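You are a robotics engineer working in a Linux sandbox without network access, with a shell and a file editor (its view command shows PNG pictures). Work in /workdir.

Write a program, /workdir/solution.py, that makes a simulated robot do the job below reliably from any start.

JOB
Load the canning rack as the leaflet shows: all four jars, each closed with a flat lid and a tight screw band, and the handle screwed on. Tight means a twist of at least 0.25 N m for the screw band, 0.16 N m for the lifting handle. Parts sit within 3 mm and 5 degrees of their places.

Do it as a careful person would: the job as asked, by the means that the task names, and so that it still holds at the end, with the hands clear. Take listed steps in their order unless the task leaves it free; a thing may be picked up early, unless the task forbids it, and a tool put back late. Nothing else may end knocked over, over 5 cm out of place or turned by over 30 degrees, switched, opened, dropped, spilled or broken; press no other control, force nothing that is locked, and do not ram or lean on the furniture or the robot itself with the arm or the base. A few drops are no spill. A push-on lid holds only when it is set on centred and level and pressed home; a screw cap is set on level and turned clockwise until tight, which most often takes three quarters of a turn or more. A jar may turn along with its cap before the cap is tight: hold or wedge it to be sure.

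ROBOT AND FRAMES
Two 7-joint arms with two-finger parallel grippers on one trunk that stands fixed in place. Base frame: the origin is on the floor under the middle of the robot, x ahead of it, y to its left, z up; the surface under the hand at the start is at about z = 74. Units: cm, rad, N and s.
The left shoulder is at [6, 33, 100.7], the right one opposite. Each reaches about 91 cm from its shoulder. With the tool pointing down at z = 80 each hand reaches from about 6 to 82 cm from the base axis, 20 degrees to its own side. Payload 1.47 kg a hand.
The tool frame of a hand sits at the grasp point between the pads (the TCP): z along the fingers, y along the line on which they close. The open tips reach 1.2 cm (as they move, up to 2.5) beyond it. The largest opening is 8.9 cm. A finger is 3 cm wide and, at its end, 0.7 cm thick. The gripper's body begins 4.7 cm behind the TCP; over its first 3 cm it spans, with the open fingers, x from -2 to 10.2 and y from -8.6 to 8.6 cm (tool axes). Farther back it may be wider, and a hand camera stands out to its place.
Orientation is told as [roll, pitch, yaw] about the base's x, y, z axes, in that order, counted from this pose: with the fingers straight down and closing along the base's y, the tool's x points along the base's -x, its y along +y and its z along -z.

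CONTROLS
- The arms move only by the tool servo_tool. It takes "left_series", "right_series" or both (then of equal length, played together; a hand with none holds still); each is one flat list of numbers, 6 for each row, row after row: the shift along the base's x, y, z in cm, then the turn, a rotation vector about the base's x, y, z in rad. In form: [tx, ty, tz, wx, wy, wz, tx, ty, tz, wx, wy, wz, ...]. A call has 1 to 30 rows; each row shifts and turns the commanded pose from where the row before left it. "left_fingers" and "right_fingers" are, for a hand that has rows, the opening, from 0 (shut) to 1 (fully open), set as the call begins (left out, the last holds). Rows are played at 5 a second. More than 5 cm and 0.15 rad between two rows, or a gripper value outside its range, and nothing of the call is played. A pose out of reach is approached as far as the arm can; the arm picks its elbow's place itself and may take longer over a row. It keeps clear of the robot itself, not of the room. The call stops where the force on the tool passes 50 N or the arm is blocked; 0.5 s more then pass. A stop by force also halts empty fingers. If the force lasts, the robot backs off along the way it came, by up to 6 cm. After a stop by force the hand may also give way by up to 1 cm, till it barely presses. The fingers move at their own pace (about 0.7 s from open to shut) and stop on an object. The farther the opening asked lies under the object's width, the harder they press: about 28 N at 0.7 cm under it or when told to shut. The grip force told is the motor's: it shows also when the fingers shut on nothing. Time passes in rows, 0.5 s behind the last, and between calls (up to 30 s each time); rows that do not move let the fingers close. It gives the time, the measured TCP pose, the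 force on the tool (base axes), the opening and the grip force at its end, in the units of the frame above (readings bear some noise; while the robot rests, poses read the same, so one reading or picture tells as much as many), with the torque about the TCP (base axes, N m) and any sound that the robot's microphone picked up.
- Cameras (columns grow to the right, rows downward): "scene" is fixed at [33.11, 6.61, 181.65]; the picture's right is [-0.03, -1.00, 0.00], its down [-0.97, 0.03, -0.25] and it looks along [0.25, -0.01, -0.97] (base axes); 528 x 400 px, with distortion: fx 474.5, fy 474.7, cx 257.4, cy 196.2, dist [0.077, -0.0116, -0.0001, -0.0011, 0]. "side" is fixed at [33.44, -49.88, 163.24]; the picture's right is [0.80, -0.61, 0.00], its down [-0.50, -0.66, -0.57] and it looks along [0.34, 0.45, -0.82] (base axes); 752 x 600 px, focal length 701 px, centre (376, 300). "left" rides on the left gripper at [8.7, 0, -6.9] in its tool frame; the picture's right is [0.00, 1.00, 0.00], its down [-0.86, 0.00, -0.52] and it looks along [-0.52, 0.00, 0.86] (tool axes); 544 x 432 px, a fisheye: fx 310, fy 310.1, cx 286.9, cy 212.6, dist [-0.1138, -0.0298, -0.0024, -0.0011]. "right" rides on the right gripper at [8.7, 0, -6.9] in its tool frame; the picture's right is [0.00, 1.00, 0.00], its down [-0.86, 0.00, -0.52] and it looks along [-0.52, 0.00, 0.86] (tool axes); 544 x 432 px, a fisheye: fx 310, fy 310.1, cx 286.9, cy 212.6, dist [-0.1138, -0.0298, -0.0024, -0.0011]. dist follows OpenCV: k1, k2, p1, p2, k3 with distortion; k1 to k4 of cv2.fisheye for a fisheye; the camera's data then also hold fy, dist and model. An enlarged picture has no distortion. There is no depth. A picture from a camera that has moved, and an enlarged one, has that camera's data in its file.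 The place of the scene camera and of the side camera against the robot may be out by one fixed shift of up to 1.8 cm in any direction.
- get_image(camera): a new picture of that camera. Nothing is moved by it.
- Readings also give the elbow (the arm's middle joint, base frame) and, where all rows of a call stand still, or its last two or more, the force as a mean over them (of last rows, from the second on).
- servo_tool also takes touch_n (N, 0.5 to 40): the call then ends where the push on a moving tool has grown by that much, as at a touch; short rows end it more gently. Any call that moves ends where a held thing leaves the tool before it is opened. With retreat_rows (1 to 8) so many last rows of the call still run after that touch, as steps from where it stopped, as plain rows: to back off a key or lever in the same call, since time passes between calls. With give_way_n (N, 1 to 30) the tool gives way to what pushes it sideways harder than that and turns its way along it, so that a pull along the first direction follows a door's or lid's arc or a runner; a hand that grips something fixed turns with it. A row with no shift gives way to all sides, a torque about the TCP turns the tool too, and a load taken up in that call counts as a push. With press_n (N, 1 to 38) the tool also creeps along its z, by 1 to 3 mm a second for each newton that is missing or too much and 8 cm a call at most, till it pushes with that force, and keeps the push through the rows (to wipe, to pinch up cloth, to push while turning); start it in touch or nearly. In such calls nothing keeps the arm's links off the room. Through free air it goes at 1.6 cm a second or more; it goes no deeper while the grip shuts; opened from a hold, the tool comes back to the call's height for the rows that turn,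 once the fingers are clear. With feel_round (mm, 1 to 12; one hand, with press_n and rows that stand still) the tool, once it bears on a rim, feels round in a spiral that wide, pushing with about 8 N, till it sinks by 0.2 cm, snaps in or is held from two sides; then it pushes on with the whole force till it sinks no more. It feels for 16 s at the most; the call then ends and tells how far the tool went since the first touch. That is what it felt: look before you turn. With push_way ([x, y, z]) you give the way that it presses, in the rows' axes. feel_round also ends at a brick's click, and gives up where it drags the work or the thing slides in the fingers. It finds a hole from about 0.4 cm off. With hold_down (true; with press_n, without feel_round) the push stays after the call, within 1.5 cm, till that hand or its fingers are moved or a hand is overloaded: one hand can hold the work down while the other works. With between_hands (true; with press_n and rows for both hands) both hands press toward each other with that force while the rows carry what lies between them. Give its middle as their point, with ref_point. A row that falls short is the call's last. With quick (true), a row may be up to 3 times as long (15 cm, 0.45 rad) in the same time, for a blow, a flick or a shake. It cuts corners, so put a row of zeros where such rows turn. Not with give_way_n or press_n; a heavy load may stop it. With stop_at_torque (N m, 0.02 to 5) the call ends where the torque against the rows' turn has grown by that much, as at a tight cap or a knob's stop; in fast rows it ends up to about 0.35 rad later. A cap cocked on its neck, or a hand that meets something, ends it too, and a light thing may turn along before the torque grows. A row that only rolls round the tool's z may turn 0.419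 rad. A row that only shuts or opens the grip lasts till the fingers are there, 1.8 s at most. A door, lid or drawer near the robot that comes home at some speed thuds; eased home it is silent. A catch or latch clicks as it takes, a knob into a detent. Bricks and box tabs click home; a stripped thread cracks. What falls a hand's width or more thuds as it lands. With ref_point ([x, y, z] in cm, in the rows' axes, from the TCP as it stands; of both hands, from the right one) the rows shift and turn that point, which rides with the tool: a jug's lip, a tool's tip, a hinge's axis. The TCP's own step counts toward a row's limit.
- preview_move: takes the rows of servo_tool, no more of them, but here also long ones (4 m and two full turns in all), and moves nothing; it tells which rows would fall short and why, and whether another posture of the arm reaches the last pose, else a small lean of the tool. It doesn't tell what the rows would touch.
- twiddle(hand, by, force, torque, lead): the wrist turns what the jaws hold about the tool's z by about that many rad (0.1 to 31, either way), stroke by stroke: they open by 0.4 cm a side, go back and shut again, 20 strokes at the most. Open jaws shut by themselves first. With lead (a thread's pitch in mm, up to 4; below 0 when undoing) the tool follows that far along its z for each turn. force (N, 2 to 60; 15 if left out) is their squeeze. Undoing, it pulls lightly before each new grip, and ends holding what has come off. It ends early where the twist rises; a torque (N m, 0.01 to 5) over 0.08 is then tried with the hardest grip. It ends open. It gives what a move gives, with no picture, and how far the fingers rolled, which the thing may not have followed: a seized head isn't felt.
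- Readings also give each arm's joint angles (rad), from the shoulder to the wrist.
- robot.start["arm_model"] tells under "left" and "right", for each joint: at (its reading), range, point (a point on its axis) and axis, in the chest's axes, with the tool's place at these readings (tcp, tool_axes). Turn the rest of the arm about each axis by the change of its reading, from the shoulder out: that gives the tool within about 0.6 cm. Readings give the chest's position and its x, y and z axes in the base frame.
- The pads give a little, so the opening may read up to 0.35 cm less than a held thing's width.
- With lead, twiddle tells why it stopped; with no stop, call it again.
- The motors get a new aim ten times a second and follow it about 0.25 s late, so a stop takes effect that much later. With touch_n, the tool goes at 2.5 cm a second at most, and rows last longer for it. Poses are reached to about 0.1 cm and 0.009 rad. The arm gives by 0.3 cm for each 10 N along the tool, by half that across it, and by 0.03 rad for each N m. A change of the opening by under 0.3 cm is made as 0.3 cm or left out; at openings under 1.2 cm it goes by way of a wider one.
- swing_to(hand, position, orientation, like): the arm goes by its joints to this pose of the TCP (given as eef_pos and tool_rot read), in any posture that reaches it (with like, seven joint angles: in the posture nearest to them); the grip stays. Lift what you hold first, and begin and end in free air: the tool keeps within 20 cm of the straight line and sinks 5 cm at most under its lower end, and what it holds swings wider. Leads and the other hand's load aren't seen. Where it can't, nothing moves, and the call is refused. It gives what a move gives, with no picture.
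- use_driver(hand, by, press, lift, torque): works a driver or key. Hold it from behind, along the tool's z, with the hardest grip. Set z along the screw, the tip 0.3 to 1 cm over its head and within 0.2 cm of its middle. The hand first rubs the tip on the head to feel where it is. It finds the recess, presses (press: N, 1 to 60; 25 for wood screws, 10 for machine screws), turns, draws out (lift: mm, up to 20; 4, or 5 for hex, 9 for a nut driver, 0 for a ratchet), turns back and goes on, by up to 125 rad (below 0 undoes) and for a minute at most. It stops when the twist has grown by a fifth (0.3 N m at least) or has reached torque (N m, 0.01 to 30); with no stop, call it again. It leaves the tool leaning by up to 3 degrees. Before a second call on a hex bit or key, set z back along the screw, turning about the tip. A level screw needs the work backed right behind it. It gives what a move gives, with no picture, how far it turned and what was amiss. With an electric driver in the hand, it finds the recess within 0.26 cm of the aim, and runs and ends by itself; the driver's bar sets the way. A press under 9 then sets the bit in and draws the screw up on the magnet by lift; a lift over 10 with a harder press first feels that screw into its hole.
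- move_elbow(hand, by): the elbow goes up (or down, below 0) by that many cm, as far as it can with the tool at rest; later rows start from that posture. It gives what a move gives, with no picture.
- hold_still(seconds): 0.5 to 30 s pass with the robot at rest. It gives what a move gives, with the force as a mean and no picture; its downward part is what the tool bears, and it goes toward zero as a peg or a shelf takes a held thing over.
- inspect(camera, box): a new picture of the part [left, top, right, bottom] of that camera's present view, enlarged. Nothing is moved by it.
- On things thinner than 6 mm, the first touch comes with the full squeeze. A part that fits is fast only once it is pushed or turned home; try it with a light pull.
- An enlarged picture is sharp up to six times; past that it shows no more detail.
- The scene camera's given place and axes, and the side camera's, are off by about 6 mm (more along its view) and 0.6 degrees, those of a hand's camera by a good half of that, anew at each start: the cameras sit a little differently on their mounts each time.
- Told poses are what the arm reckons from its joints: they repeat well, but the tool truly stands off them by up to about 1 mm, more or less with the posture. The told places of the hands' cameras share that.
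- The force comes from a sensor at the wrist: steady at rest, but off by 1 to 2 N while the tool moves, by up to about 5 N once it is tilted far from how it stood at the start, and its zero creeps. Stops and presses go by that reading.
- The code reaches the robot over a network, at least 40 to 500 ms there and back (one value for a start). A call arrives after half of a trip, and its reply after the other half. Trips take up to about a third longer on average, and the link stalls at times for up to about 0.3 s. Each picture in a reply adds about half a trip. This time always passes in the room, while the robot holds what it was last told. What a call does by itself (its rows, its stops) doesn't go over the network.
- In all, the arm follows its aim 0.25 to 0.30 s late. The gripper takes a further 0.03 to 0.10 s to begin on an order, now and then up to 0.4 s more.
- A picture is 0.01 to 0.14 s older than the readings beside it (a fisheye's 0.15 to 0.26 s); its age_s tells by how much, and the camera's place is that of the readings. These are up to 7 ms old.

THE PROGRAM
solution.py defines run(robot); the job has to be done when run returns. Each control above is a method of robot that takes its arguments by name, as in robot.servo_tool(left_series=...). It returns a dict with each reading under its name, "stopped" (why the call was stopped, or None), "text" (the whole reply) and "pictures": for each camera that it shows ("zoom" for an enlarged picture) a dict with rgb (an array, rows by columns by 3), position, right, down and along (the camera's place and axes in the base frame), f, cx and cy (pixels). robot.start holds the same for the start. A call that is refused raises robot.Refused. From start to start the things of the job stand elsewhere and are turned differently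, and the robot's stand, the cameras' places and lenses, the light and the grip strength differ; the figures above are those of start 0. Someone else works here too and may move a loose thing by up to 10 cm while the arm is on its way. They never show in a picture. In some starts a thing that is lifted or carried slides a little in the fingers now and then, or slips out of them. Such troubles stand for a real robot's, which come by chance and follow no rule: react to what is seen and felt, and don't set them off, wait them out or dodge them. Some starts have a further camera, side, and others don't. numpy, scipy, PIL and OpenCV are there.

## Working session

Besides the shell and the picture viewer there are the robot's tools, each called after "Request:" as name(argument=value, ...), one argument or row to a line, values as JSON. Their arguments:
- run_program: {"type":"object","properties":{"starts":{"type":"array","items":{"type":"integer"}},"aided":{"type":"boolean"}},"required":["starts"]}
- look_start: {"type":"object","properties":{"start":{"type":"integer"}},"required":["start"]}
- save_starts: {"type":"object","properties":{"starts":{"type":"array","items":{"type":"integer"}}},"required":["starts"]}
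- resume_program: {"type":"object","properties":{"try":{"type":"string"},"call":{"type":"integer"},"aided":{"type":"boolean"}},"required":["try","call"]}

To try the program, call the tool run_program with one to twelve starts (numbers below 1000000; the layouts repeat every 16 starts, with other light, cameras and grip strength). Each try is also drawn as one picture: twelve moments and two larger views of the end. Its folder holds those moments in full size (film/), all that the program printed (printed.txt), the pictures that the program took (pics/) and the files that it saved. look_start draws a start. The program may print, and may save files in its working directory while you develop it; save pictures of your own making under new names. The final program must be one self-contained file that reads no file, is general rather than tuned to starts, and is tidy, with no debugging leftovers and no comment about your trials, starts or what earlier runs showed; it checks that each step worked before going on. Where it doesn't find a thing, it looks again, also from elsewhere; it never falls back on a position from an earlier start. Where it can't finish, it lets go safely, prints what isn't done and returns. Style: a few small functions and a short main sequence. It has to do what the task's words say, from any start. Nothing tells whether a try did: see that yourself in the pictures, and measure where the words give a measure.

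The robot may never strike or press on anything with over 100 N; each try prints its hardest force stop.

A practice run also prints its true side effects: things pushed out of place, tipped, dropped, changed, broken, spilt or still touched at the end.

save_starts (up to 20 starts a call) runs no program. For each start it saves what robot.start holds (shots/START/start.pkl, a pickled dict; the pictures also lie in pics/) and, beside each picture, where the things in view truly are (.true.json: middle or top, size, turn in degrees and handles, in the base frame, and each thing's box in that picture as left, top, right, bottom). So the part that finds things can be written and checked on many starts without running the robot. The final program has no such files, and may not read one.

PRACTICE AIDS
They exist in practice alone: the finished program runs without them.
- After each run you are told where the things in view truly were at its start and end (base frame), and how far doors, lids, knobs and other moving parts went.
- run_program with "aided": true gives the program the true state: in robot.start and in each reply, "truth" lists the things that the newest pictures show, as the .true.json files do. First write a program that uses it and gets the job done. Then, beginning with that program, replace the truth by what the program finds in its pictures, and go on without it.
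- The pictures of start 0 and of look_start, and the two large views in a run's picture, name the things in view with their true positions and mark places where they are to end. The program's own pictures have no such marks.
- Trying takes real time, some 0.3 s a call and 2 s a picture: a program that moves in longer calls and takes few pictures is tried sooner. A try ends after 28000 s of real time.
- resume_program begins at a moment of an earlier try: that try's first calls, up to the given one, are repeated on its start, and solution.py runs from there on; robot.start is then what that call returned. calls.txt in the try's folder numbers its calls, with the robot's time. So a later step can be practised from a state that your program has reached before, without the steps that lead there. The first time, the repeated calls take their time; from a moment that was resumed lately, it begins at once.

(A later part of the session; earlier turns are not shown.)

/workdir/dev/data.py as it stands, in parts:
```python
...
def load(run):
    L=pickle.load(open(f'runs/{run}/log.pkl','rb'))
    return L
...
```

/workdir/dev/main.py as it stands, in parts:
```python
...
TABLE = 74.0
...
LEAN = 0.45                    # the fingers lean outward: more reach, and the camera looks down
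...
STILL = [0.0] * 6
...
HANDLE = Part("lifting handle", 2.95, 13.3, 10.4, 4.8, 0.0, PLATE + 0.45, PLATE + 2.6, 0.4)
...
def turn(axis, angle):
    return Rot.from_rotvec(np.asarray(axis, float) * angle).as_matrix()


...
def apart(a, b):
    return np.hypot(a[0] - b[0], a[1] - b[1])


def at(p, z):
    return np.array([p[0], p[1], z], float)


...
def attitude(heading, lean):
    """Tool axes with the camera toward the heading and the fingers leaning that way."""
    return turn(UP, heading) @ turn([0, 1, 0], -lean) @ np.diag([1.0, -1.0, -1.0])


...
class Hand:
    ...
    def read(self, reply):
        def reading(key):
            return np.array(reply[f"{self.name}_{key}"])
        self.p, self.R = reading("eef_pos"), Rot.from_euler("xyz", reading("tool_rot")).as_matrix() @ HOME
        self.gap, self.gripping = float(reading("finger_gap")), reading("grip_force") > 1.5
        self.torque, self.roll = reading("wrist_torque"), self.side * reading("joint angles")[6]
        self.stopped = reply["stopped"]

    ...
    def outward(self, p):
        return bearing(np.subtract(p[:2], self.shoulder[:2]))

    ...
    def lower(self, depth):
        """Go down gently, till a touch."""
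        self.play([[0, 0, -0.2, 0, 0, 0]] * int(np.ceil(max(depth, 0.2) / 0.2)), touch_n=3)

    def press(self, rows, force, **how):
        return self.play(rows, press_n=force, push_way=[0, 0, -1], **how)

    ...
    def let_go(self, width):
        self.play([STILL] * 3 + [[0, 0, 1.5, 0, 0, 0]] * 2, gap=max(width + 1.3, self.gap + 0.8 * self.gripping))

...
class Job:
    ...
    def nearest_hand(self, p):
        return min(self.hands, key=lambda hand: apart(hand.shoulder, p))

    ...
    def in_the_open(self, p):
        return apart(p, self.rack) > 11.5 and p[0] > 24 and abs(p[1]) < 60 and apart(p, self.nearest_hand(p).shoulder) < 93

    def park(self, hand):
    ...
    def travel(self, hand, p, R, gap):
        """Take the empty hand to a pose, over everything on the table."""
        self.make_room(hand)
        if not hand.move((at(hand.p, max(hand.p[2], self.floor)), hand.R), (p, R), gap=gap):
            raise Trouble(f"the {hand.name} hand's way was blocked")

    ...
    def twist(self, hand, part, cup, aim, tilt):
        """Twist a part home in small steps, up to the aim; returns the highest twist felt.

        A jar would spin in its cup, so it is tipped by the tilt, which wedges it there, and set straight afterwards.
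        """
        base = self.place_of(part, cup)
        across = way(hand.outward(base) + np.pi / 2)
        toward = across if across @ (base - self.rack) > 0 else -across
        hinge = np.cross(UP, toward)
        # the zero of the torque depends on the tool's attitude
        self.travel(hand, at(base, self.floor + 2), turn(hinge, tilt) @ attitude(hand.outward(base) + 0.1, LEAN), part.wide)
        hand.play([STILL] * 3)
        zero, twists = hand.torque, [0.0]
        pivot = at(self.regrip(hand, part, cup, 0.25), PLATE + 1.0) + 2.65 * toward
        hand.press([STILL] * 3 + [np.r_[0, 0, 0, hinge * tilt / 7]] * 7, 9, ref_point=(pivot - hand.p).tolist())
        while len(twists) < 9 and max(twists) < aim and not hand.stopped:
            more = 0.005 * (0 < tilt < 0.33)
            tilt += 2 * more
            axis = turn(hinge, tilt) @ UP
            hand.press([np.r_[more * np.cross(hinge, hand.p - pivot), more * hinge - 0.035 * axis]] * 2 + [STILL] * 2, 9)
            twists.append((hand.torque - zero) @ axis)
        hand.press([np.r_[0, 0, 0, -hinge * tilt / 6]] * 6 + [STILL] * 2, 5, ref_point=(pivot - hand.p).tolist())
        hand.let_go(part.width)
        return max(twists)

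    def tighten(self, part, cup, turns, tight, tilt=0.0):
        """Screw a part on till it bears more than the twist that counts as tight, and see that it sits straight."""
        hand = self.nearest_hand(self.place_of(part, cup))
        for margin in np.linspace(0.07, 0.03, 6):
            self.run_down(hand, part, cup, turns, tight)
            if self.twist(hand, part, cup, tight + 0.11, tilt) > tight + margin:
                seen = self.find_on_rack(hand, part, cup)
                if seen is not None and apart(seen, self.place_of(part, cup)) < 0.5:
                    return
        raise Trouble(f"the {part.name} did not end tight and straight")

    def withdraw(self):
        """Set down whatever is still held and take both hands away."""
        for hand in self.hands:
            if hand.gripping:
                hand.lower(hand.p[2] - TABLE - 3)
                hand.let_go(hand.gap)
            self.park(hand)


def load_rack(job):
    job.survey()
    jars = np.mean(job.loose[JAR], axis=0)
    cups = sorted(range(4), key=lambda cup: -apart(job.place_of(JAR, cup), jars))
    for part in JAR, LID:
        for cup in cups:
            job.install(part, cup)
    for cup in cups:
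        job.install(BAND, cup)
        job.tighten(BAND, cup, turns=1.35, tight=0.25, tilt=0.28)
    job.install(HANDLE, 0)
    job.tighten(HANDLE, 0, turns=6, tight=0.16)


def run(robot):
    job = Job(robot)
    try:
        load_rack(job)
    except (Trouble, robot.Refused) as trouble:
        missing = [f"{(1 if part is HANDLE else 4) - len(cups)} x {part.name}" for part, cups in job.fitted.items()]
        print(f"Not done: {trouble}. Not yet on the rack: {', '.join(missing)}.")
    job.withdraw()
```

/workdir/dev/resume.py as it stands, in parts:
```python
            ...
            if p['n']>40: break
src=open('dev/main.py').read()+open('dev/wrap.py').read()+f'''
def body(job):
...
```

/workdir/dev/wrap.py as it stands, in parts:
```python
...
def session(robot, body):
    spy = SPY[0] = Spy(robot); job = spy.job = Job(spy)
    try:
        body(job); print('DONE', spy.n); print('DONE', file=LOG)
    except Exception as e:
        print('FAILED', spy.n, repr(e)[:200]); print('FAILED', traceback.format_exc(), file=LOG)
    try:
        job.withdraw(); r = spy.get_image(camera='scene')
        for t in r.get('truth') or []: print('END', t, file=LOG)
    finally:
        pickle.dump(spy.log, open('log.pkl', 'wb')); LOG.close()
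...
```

```bash
cd /workdir; awk '/^>> .* stand_handle/{f=1} f' runs/029_start12/trace.txt | grep -vE "\['(right|left)_fingers'\]|pic" | cut -c1-190 | head -60
```

```text
>> 378 stand_handle  
      . 379 servo r [] [ 69.45 -11.58  99.1 ] [ 0.    0.45 -3.12] F [-0.8 -0.5 -1.3] T [ 0.04 -0.18  0.04] 6.64 0.1 
      . 380 swing r [] [ 42.12 -47.98 106.06] [-0.    0.45  2.84] F [-0.7 -0.6 -1.3] T [ 0.02 -0.16  0.06] 6.64 0.2 
  = 381 search  HANDLE  -> [[ 63.8 -29.7  75.6] [ 59.12 -34.21  74.  ]] 
  = 383 find   HANDLE [ 63.8 -29.7  74. ] -> None 
>> 383 lift_handle  [ 61.47 -35.16  75.6 ] [ 66.4  -24.44  75.6 ]
      . 384 swing r [] [ 59.88 -32.13  96.  ] [ 0.   -0.45  1.14] F [-0.7 -0.5 -1.5] T [ 0.13 -0.12 -0.03] 8.87 0.0 
      . 386 servo r [] [ 62.93 -31.97  81.19] [ 0.   -0.45  1.14] F [-1.  -0.5 -1.6] T [ 0.14 -0.15 -0.04] 3.01 0.0 
      . 387 servo r ['touch_n'] [ 62.94 -31.97  77.21] [-0.   -0.45  1.14] F [-1.  -0.4 -1.4] T [ 0.11 -0.14 -0.04] 2.95 0.1 
  = 388 free_spot  [ 62.95 -31.98  77.21] right right -> [ 72. -38.  74.] 
      . 389 servo r [] [ 65.61 -35.81  91.16] [0.02 0.61 3.11] F [-0.9  0.  -2.7] T [ 0.   -0.2   0.02] 0.95 22.0 
      . 390 servo r [] [ 70.48 -37.91  84.8 ] [-0.    1.14  3.06] F [-0.8 -0.6 -2.7] T [-0.01 -0.23  0.12] 0.95 22.2 
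      . 391 servo r ['touch_n'] [ 70.51 -37.91  82.23] [-0.    1.14  3.06] F [-0.4 -0.2 -1.2] T [-0.03 -0.28  0.09] 0.95 22.0 stopped in row 15 (right hand): the force on the tool change
      . 393 servo r [] [ 63.55 -37.32  94.04] [-0.    0.45  3.06] F [-0.7 -0.6 -1.4] T [ 0.04 -0.18  0.05] 5.47 0.0 
  = 393 stand_up  right [ 66.4  -24.44  75.6 ] -> [ 72. -38.  74.] 
  = 393 lift_handle  [ 61.47 -35.16  75.6 ] [ 66.4  -24.44  75.6 ] -> [ 72. -38.  74.] 
  = 395 find   HANDLE [ 72. -38.  74.] -> [ 72.16 -37.98  74.  ] err [-0.04 -0.08 -0.05]
  = 395 stand_handle   -> [ 72.16 -37.98  74.  ] 
  = 397 find   HANDLE [ 72.16 -37.98  74.  ] -> [ 72.16 -37.99  74.  ] err [-0.04 -0.09 -0.05]
      . 398 servo r [] [ 72.04 -37.97  90.88] [-0.    0.45  3.06] F [-0.7 -0.4 -1.3] T [ 0.03 -0.17  0.04] 4.81 0.0 
      . 399 servo r ['touch_n'] [ 72.02 -37.98  87.3 ] [-0.    0.45  3.06] F [-0.9 -0.6 -1.2] T [ 0.04 -0.19  0.05] 4.81 0.1 
  = 400 grip  right HANDLE [ 72.16 -37.99  74.  ] -0.075 0.450 -> True 
      . 401 servo r [] [71.89 -3.65 90.77] [ 0.01  0.45 -2.72] F [-1.3 -0.5 -2.5] T [ 0.08 -0.23  0.  ] 2.88 21.3 
  = 402 find_rack   0.200 -> True err [-0.03 -0.13] -0.4
  = 402 held_place  HANDLE [72.1  -3.62 77.47] -> [72.09 -3.69 77.47] err [-0.01 -0.09  0.02]
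      . 403 servo r [] [72.18 -3.79 90.81] [-0.    0.45 -2.73] F [-0.7 -0.4 -2.6] T [ 0.07 -0.2   0.01] 2.88 21.7 
      . 404 servo r ['touch_n'] [72.14 -3.84 88.64] [-0.    0.45 -2.72] F [-1.3 -0.7 -1.2] T [ 0.06 -0.2   0.03] 2.88 22.0 stopped in row 13 (right hand): the force on the tool change
  = 404 seat  right HANDLE 0 [-5.68  0.06 12.03] 0.450 -> True 
  = 407 find_rack   -> True err [-0.02 -0.1 ] -0.4
  = 407 find   HANDLE [72.28 -3.8  75.35] -> [72.27 -3.77 75.35] err [-0.03 -0.07 -0.  ]
  = 407 place  right HANDLE 0 [-5.68  0.06 12.03] 0.450 -> True 
  = 407 install  HANDLE 0 -> None 
>> 407 tighten  HANDLE 0
  = 409 find_rack   -> True err [ 0.   -0.03] -0.4
  = 409 find   HANDLE [72.3  -3.73 75.35] -> [72.31 -3.76 75.35] err [ 0.01 -0.06 -0.  ]
      . 410 servo r [] [72.34 -3.85 91.71] [-0.    0.45 -1.53] F [-1.1 -0.5 -1.2] T [ 0.13 -0.13 -0.06] 4.84 0.0 
      . 411 servo r ['touch_n'] [72.33 -3.88 88.08] [-0.    0.45 -1.53] F [-1.  -0.5 -1.3] T [ 0.13 -0.1  -0.06] 4.84 0.1 
  = 412 grip  right HANDLE [72.31 -3.76 74.8 ] 1.615 -> True 
      . 413 servo r ['press_n', 'give_way_n', 'stop_at_torque'] [72.23 -3.69 87.96] [-0.02  0.46  2.35] F [1.8 1.8 8.6] T [-0.1  -0.06  0.08] 2.92 22.2 
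  = 416 find_rack   -> True err [-0.02 -0.02] -0.4
  = 416 find   HANDLE [72.38 -3.72 75.35] -> [72.37 -3.72 75.35] err [-0.03 -0.02  0.1 ]
      . 417 servo r [] [72.35 -3.95 91.68] [-0.    0.45 -1.53] F [-1.2 -0.2 -1.3] T [ 0.1  -0.13 -0.08] 4.84 0.1 
      . 418 servo r ['touch_n'] [72.32 -3.87 88.03] [ 0.01  0.45 -1.52] F [-1.2 -0.3 -1.4] T [ 0.1  -0.15 -0.08] 4.84 0.0 
  = 419 grip  right HANDLE [72.37 -3.72 74.8 ] 1.615 -> True 
      . 420 servo r ['press_n', 'give_way_n', 'stop_at_torque'] [72.27 -3.67 87.99] [-0.01  0.45  2.36] F [0.9 1.7 9. ] T [-0.06  0.01  0.1 ] 2.92 21.9 
  = 423 find_rack   -> True err [-0.08  0.11] -0.4
  = 423 find   HANDLE [72.32 -3.59 75.35] -> [72.33 -3.64 75.35] err [-0.07  0.06  0.1 ]
      . 424 servo r [] [72.27 -3.73 91.7 ] [ 0.    0.45 -1.53] F [-1.1 -0.2 -1.3] T [ 0.11 -0.12 -0.07] 4.84 0.1 
      . 425 servo r ['touch_n'] [72.39 -3.79 88.06] [ 0.    0.45 -1.53] F [-1.2 -0.3 -1. ] T [ 0.08 -0.13 -0.07] 4.84 0.0 
  = 426 grip  right HANDLE [72.33 -3.64 74.8 ] 1.615 -> True 
      . 427 servo r ['press_n', 'give_way_n', 'stop_at_torque'] [72.33 -3.69 88.04] [-0.01  0.45  2.36] F [0.7 1.2 9.9] T [-0.1  -0.04  0.08] 2.95 21.6 
  = 430 find_rack   -> True err [0.04 0.02] -0.5
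  = 430 find   HANDLE [72.44 -3.68 75.35] -> [72.43 -3.68 75.35] err [0.03 0.02 0.1 ]
      . 431 servo r [] [72.43 -3.81 91.7 ] [ 0.01  0.45 -1.52] F [-0.8 -0.1 -1.8] T [ 0.11 -0.1  -0.05] 4.75 0.1 
      . 432 servo r ['touch_n'] [72.44 -3.78 88.01] [-0.01  0.45 -1.53] F [-0.7 -0.1 -1.4] T [ 0.09 -0.07 -0.05] 4.75 0.0 
  = 433 grip  right HANDLE [72.43 -3.68 74.8 ] 1.617 -> True 
      . 434 servo r ['press_n', 'give_way_n', 'stop_at_torque'] [72.44 -3.63 87.94] [-0.01  0.45  2.36] F [2.1 1.8 8.8] T [-0.13 -0.02  0.08] 2.88 21.8 
  = 437 find_rack   -> True err [ 0.05 -0.01] -0.6
  = 437 find   HANDLE [72.55 -3.61 75.35] -> [72.53 -3.63 75.35] err [ 0.03 -0.03  0.2 ]
      . 438 servo r [] [72.52 -3.76 91.69] [ 0.    0.45 -1.52] F [-0.9 -0.3 -1.3] T [ 0.11 -0.1  -0.06] 4.81 0.1 
```

```bash
cd /workdir && for d in runs/028_*; do python3 - $d <<'E'
import sys,pickle,ast
d=sys.argv[1]
L=pickle.load(open(d+'/log.pkl','rb'))
r=[[t for t in p['truth'] if t['name']=='canning rack'] for p in L if p['truth']]
r=[x[0] for x in r if x]
print(d, r[0]['centre'][:2], r[0]['yaw'], '->', r[-1]['centre'][:2], r[-1]['yaw'], r[-1]['yaw']-r[0]['yaw'])
E
done
```

```text
runs/028_start11 [72.6, -9.9] 122.0 -> [73.2, -9.8] 115.0 -7.0
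runs/028_start12 [70.5, -3.9] -66.0 -> [70.6, -3.7] -86.0 -20.0
runs/028_start13 [74.3, -11.8] 72.0 -> [74.1, -11.6] 69.0 -3.0
runs/028_start14 [67.3, 3.4] -88.0 -> [67.3, 3.6] -94.0 -6.0
runs/028_start15 [72.9, 7.9] 98.0 -> [72.4, 8.5] 81.0 -17.0
runs/028_start19 [67.7, 5.4] 4.0 -> [68.8, 5.1] -4.0 -8.0
runs/028_start2 [70.7, 2.4] 174.0 -> [73.0, 0.8] 168.0 -6.0
runs/028_start23 [70.9, 4.4] 176.0 -> [72.2, 3.7] 159.0 -17.0
runs/028_start3 [67.7, 5.4] 4.0 -> [68.2, 4.8] 1.0 -3.0
runs/028_start7 [70.9, 4.4] 176.0 -> [70.4, 4.8] 169.0 -7.0
runs/028_start8 [69.6, -6.1] -82.0 -> [71.4, -5.8] -98.0 -16.0
runs/028_start9 [69.5, -3.9] -173.0 -> [70.0, -3.4] -179.0 -6.0
```

```bash
cd /workdir && cat > dev/rackmove.py <<'E'
import sys,pickle,re
for d in sys.argv[1:]:
    L=pickle.load(open(f'runs/{d}/log.pkl','rb')); T=open(f'runs/{d}/trace.txt').read().split('\n')
    yaw={}
    for p in L:
        r=[t for t in p['truth'] or [] if t['name']=='canning rack']
        if r: yaw[p['n']]=r[0]['yaw']
    out=[]; last=None
    for l in T:
        m=re.match(r'      pic \d+ (\d+)',l)
        if m and int(m.group(1)) in yaw:
            y=yaw[int(m.group(1))]
            if last is not None and y!=last: out.append(f'{y-last:+.0f}')
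            last=y
        if l.startswith('>>') and 'tighten' in l: out.append('\n  '+l.split()[3][0]+l.split()[4])
        if 'stop_at_torque' in l: out.append('s!' if 'stopped' in l else 's')
        if re.match(r'  = \d+ twist',l): out.append('T'+l.split('-> ')[1][1:4])
    print(d,*out)
E
python3 dev/rackmove.py 028_start12 028_start15 028_start23 028_start8 028_start19
```

```text
028_start12 -2 
  B2 s s s s T.30 s s s s T.32 
  B3 s s s s s T.29 -4 s s s s s T.40 -3 
  B1 s s s s T.24 -4 s -1 s s s T.27 -2 s -1 s s s T.30 -3 
  B0 s s s s s T.29 s s s s s T.32
028_start15 
  B3 s s s s s s T.34 -5 
  B2 s s s s T.37 
  B0 s s s s T.33 -2 
  B1 s s s s T.32 -4 s s s s T.34 -6 
  H0 s s s s s s s s s s! T.31
028_start23 -2 -1 
  B3 s s s s s T.31 -2 s s s s s T.43 -5 
  B2 s s s s T.37 -1 
  B0 s s s s s -1 T.37 
  B1 s s s s T.34 -5 
  H0 s s s s s s s s s s s! T.29
028_start8 
  B2 s s s s T.38 
  B3 s s s s T.29 -2 s s s s T.32 -7 
  B1 s s s s T.31 -3 s s s s T.35 -3 
  B0 s s s s s T.37 
  H0 s s s s -1 s s s s s! T.29
028_start19 +1 -2 -2 
  B3 s s +1 s s T.37 -2 
  B2 s s s s T.31 s s s s T.43 -1 
  B0 s s s s T.39 
  B1 s s s s T.37 -3 
  H0 s s s s s s s s s! T.29
```

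```bash
cd /workdir && cat > dev/ftfit.py <<'E'
import sys,re,glob,numpy as np
from scipy.spatial.transform import Rotation as Rot
np.set_printoptions(precision=3,suppress=True,linewidth=200)
HOME=np.diag([-1.,1,-1])
def rows(d):
    for l in open(d+'/trace.txt'):
        m=re.match(r"      \. (\d+) (\w+) (\w) (\[.*?\]) \[(.*?)\] \[(.*?)\] F \[(.*?)\] T \[(.*?)\] (\S+) (\S+) (.*)",l)
        if m:
            v=lambda k:np.array(m.group(k).split(),float)
            yield dict(n=int(m.group(1)),h=m.group(3),how=m.group(4),p=v(5),R=Rot.from_euler('xyz',v(6)).as_matrix()@HOME,F=v(7),T=v(8),grip=float(m.group(10)),stop=m.group(11).strip())
if __name__=='__main__':
  for d in sorted(glob.glob('runs/028_*')):
    for h in 'lr':
        X=[r for r in rows(d) if r['h']==h and r['grip']<1 and not r['stop'] and r['p'][2]>85]
        if len(X)<20: continue
        A=np.concatenate([np.cross(r['R'][:,2],r['F']) for r in X]); T=np.concatenate([r['T'] for r in X])
        L=A@T/(A@A); res=(T-L*A).reshape(-1,3)
        # F = R f_tool + f_base + t*(R f_tool2)
        n=np.array([r['n'] for r in X]); t=n/n.max()
        M=np.concatenate([np.c_[r['R'],np.eye(3),k*r['R'],k*np.eye(3)] for r,k in zip(X,t)]); F=np.concatenate([r['F'] for r in X])
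        c=np.linalg.lstsq(M,F,rcond=1e-3)[0]
        c2=np.linalg.lstsq(M,T,rcond=1e-3)[0]
        print(d[9:],h,len(X),'L',round(L,3),'Tstd',T.reshape(-1,3).std(0),'res',res.std(0),'| F',c.round(1),(F-M@c).std().round(2), (T-M@c2).std().round(3))
E
python3 dev/ftfit.py
```

```text
start11 r 171 L -0.139 Tstd [0.048 0.033 0.026] res [0.008 0.007 0.007] | F [ 0.4 -0.1 -0.5  0.1 -0.2 -0.1 -0.6  0.   1.1  0.7 -0.7  0.4] 0.24 0.027
start12 l 66 L -0.145 Tstd [0.072 0.048 0.032] res [0.009 0.013 0.014] | F [ 1.   0.2 -1.  -0.3 -0.1 -1.5 -1.6 -0.2  2.9  0.4 -0.8  3.8] 0.28 0.041
start12 r 222 L -0.136 Tstd [0.038 0.06  0.028] res [0.01  0.014 0.009] | F [ 0.2 -0.2  0.1 -0.4 -0.1 -0.2 -0.1  0.   0.  -0.3  0.1 -1.1] 0.25 0.042
start13 r 173 L -0.161 Tstd [0.059 0.051 0.028] res [0.012 0.011 0.009] | F [ 0.5  0.  -0.9 -0.1  0.1 -0.4 -0.6 -0.1  1.4  0.9 -0.6  1.6] 0.24 0.031
start14 l 78 L -0.152 Tstd [0.074 0.097 0.023] res [0.008 0.01  0.008] | F [-1.2 -1.1  4.2 -0.1 -0.   4.5  1.2  0.1 -2.9  0.7  0.2 -3.6] 0.31 0.028
start14 r 79 L -0.154 Tstd [0.036 0.066 0.03 ] res [0.016 0.012 0.011] | F [ 0.6 -0.3  0.  -0.7 -0.3 -0.6 -0.7  0.3  1.   0.1 -0.3  1.5] 0.38 0.032
start15 l 188 L -0.15 Tstd [0.027 0.032 0.018] res [0.014 0.012 0.014] | F [-0.  -0.  -0.2  0.1  0.1 -0.3  0.2 -0.1 -0.2  0.1 -0.   0.2] 0.19 0.024
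start15 r 22 L -0.141 Tstd [0.046 0.06  0.059] res [0.022 0.011 0.033] | F [ 0.5 -0.2  0.2  0.  -0.3  0.1 -0.2  0.1  1.1  0.6 -0.5  1. ] 0.25 0.036
start19 l 174 L -0.15 Tstd [0.062 0.052 0.018] res [0.01  0.011 0.01 ] | F [ 0.5 -0.  -1.7  0.1 -0.3 -2.2 -0.8 -0.1  1.5  0.1 -0.   1.8] 0.27 0.033
start19 r 34 L -0.146 Tstd [0.053 0.184 0.056] res [0.009 0.008 0.007] | F [-0.8 -0.   2.5 -1.7  0.1  1.8  1.7 -1.4 -6.4  1.  -1.3 -7.2] 0.47 0.107
start2 l 123 L -0.128 Tstd [0.068 0.049 0.028] res [0.01  0.014 0.009] | F [ 2.1  0.2 -3.  -1.1  0.4 -3.9 -3.4 -0.2  7.1  0.7 -0.1  7.9] 0.31 0.036
start2 r 79 L -0.154 Tstd [0.035 0.062 0.031] res [0.009 0.011 0.008] | F [ 1.9 -0.4 -3.9  0.5 -0.1 -3.6 -2.2  0.1  5.5 -0.3  0.   5. ] 0.3 0.038
start23 l 156 L -0.145 Tstd [0.095 0.038 0.043] res [0.01  0.018 0.011] | F [  4.4   0.3 -10.2   0.5  -1.1 -10.6  -7.   -0.3  14.2  -0.7   0.6  15.9] 0.41 0.054
start23 r 71 L -0.142 Tstd [0.043 0.035 0.025] res [0.011 0.013 0.006] | F [-0.   0.1  0.4 -0.4 -0.1  0.4  0.1 -0.1 -0.4  0.5  1.  -0.2] 0.2 0.025
start3 l 170 L -0.152 Tstd [0.075 0.11  0.06 ] res [0.011 0.009 0.009] | F [ -2.9   0.5   8.1  -0.3   1.3   8.5   4.9   0.4 -11.9   0.8   1.  -13. ] 0.47 0.068
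start3 r 38 L -0.169 Tstd [0.023 0.026 0.015] res [0.012 0.013 0.01 ] | F [-1.8  0.   3.7  0.   0.   3.9  1.6  0.2 -3.6 -0.1  0.  -3.9] 0.15 0.02
start7 l 141 L -0.153 Tstd [0.037 0.05  0.016] res [0.022 0.014 0.01 ] | F [-0.6 -0.1  1.6  0.4 -0.1  2.   0.9  0.2 -1.5 -0.7  0.2 -2.7] 0.22 0.026
start7 r 50 L -0.137 Tstd [0.032 0.037 0.023] res [0.008 0.01  0.009] | F [ 0.7 -0.1 -1.5 -0.2 -0.2 -2.  -0.7 -0.2  0.6  0.5 -0.4  1.1] 0.2 0.028
start8 r 224 L -0.159 Tstd [0.038 0.036 0.031] res [0.014 0.011 0.011] | F [ 0.4 -0.1 -1.   0.1  0.2 -0.8 -0.6  0.   1.2  0.1  0.7  1.8] 0.19 0.029
start9 l 70 L -0.13 Tstd [0.017 0.031 0.016] res [0.009 0.009 0.008] | F [-2.1 -0.2  4.3  0.2 -0.5  4.6  2.5  0.2 -5.3 -0.5 -0.  -5.6] 0.14 0.017
start9 r 123 L -0.174 Tstd [0.08  0.052 0.032] res [0.015 0.014 0.012] | F [-0.4 -0.6 -0.  -0.3 -0.  -0.7  0.3  0.2 -0.5 -0.3 -0.4 -0.2] 0.33 0.037
```

```bash
cd /workdir && cat > dev/ftfit2.py <<'E'
import sys; sys.path.insert(0,'dev')
from ftfit import *
E=[]; N=[]
for d in sorted(glob.glob('runs/028_*')):
    for h in 'lr':
        X=[r for r in rows(d) if r['h']==h and r['grip']<1 and not r['stop'] and r['p'][2]>85 and np.hypot(r['p'][0]-70,r['p'][1])<18 and abs(r['R'][2,2]+.88)<.06]
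        for i,a in enumerate(X):
            for b in X[i+1:i+12]:
                if b['n']-a['n']>30: continue
                ang=np.linalg.norm(Rot.from_matrix(b['R']@a['R'].T).as_rotvec())
                e=[ang,b['T'][2]-a['T'][2],(b['T']+.15*np.cross(b['R'][:,2],a['F']))[2], a['how']=='[]' ]
                E.append(e)
E=np.array(E,float)
for lo,hi in((0,.05),(.05,.3),(.3,.6),(.6,1.5),(1.5,3)):
    S=E[(E[:,0]>=lo)&(E[:,0]<hi)]; print(lo,hi,len(S),np.sqrt((S[:,1:3]**2).mean(0)),np.percentile(abs(S[:,1:3]),99,axis=0))
E
python3 dev/ftfit2.py
```

```text
0 0.05 4772 [0.018 0.021] [0.05  0.055]
0.05 0.3 1069 [0.022 0.024] [0.06  0.061]
0.3 0.6 668 [0.036 0.029] [0.083 0.08 ]
0.6 1.5 4620 [0.052 0.038] [0.15  0.131]
1.5 3 4319 [0.048 0.046] [0.128 0.141]
```

```bash
cd /workdir && python3 - <<'E'
s=open('dev/main.py').read()
s=s.replace("np.linspace(0.07, 0.03, 6)","np.linspace(0.07, 0.02, 8)")
s=s.replace('''        self.travel(hand, at(base, self.floor + 2), turn(hinge, tilt) @ attitude(hand.outward(base) + 0.1, LEAN), part.wide)
''','''        tipped = turn(hinge, tilt) @ attitude(hand.outward(base) + 0.1, LEAN)
        self.travel(hand, at(base, self.floor + 2), tipped, part.wide)
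''')
s=s.replace('''            hand.press([np.r_[more * np.cross(hinge, hand.p - pivot), more * hinge - 0.035 * axis]] * 2 + [STILL] * 2, 9)
''','''            row = np.r_[more * np.cross(hinge, hand.p - pivot), more * hinge - 0.035 * axis]
            hand.press([row, row, STILL, STILL], 9)
''')
s=s.replace('''        return apart(p, self.rack) > 11.5 and p[0] > 24 and abs(p[1]) < 60 and apart(p, self.nearest_hand(p).shoulder) < 93
''','''        within = p[0] > 24 and abs(p[1]) < 60 and apart(p, self.nearest_hand(p).shoulder) < 93
        return within and apart(p, self.rack) > 11.5
''')
old=s[s.index('def run(robot):'):]
new='''def run(robot):
    job = Job(robot)
    try:
        load_rack(job)
    except (Trouble, robot.Refused) as trouble:
        counts = {part.name: (1 if part is HANDLE else 4) - len(cups) for part, cups in job.fitted.items()}
        missing = ", ".join(f"{count} x {name}" for name, count in counts.items() if count)
        print(f"Not done: {trouble}. Not yet on the rack: {missing or 'nothing'}.")
    for hand in job.hands:
        try:
            job.withdraw(hand)
        except robot.Refused as refusal:
            print(f"The {hand.name} hand could not be parked: {refusal}")
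'''
s=s.replace(old,new)
old=s[s.index('    def withdraw(self):'):s.index('def load_rack')]
new='''    def withdraw(self, hand):
        """Set down whatever the hand still holds and take it away."""
        if hand.gripping:
            hand.lower(hand.p[2] - TABLE - 3)
            hand.let_go(hand.gap)
        self.park(hand)


'''
s=s.replace(old,new)
open('dev/main.py','w').write(s)
w=open('dev/wrap.py').read()
w=w.replace("job.withdraw(); r =","[job.withdraw(h) for h in job.hands]; r =")
open('dev/wrap.py','w').write(w)
E
awk 'length>120{print FILENAME": "FNR}' dev/main.py; cat dev/main.py dev/wrap.py > solution.py; python3 -c "import ast;ast.parse(open('solution.py').read())"; du -sh runs; df -h /workdir | tail -1
```

```text
2.4G	runs
/dev/vda        252G  4.1G   78G   5% /
```

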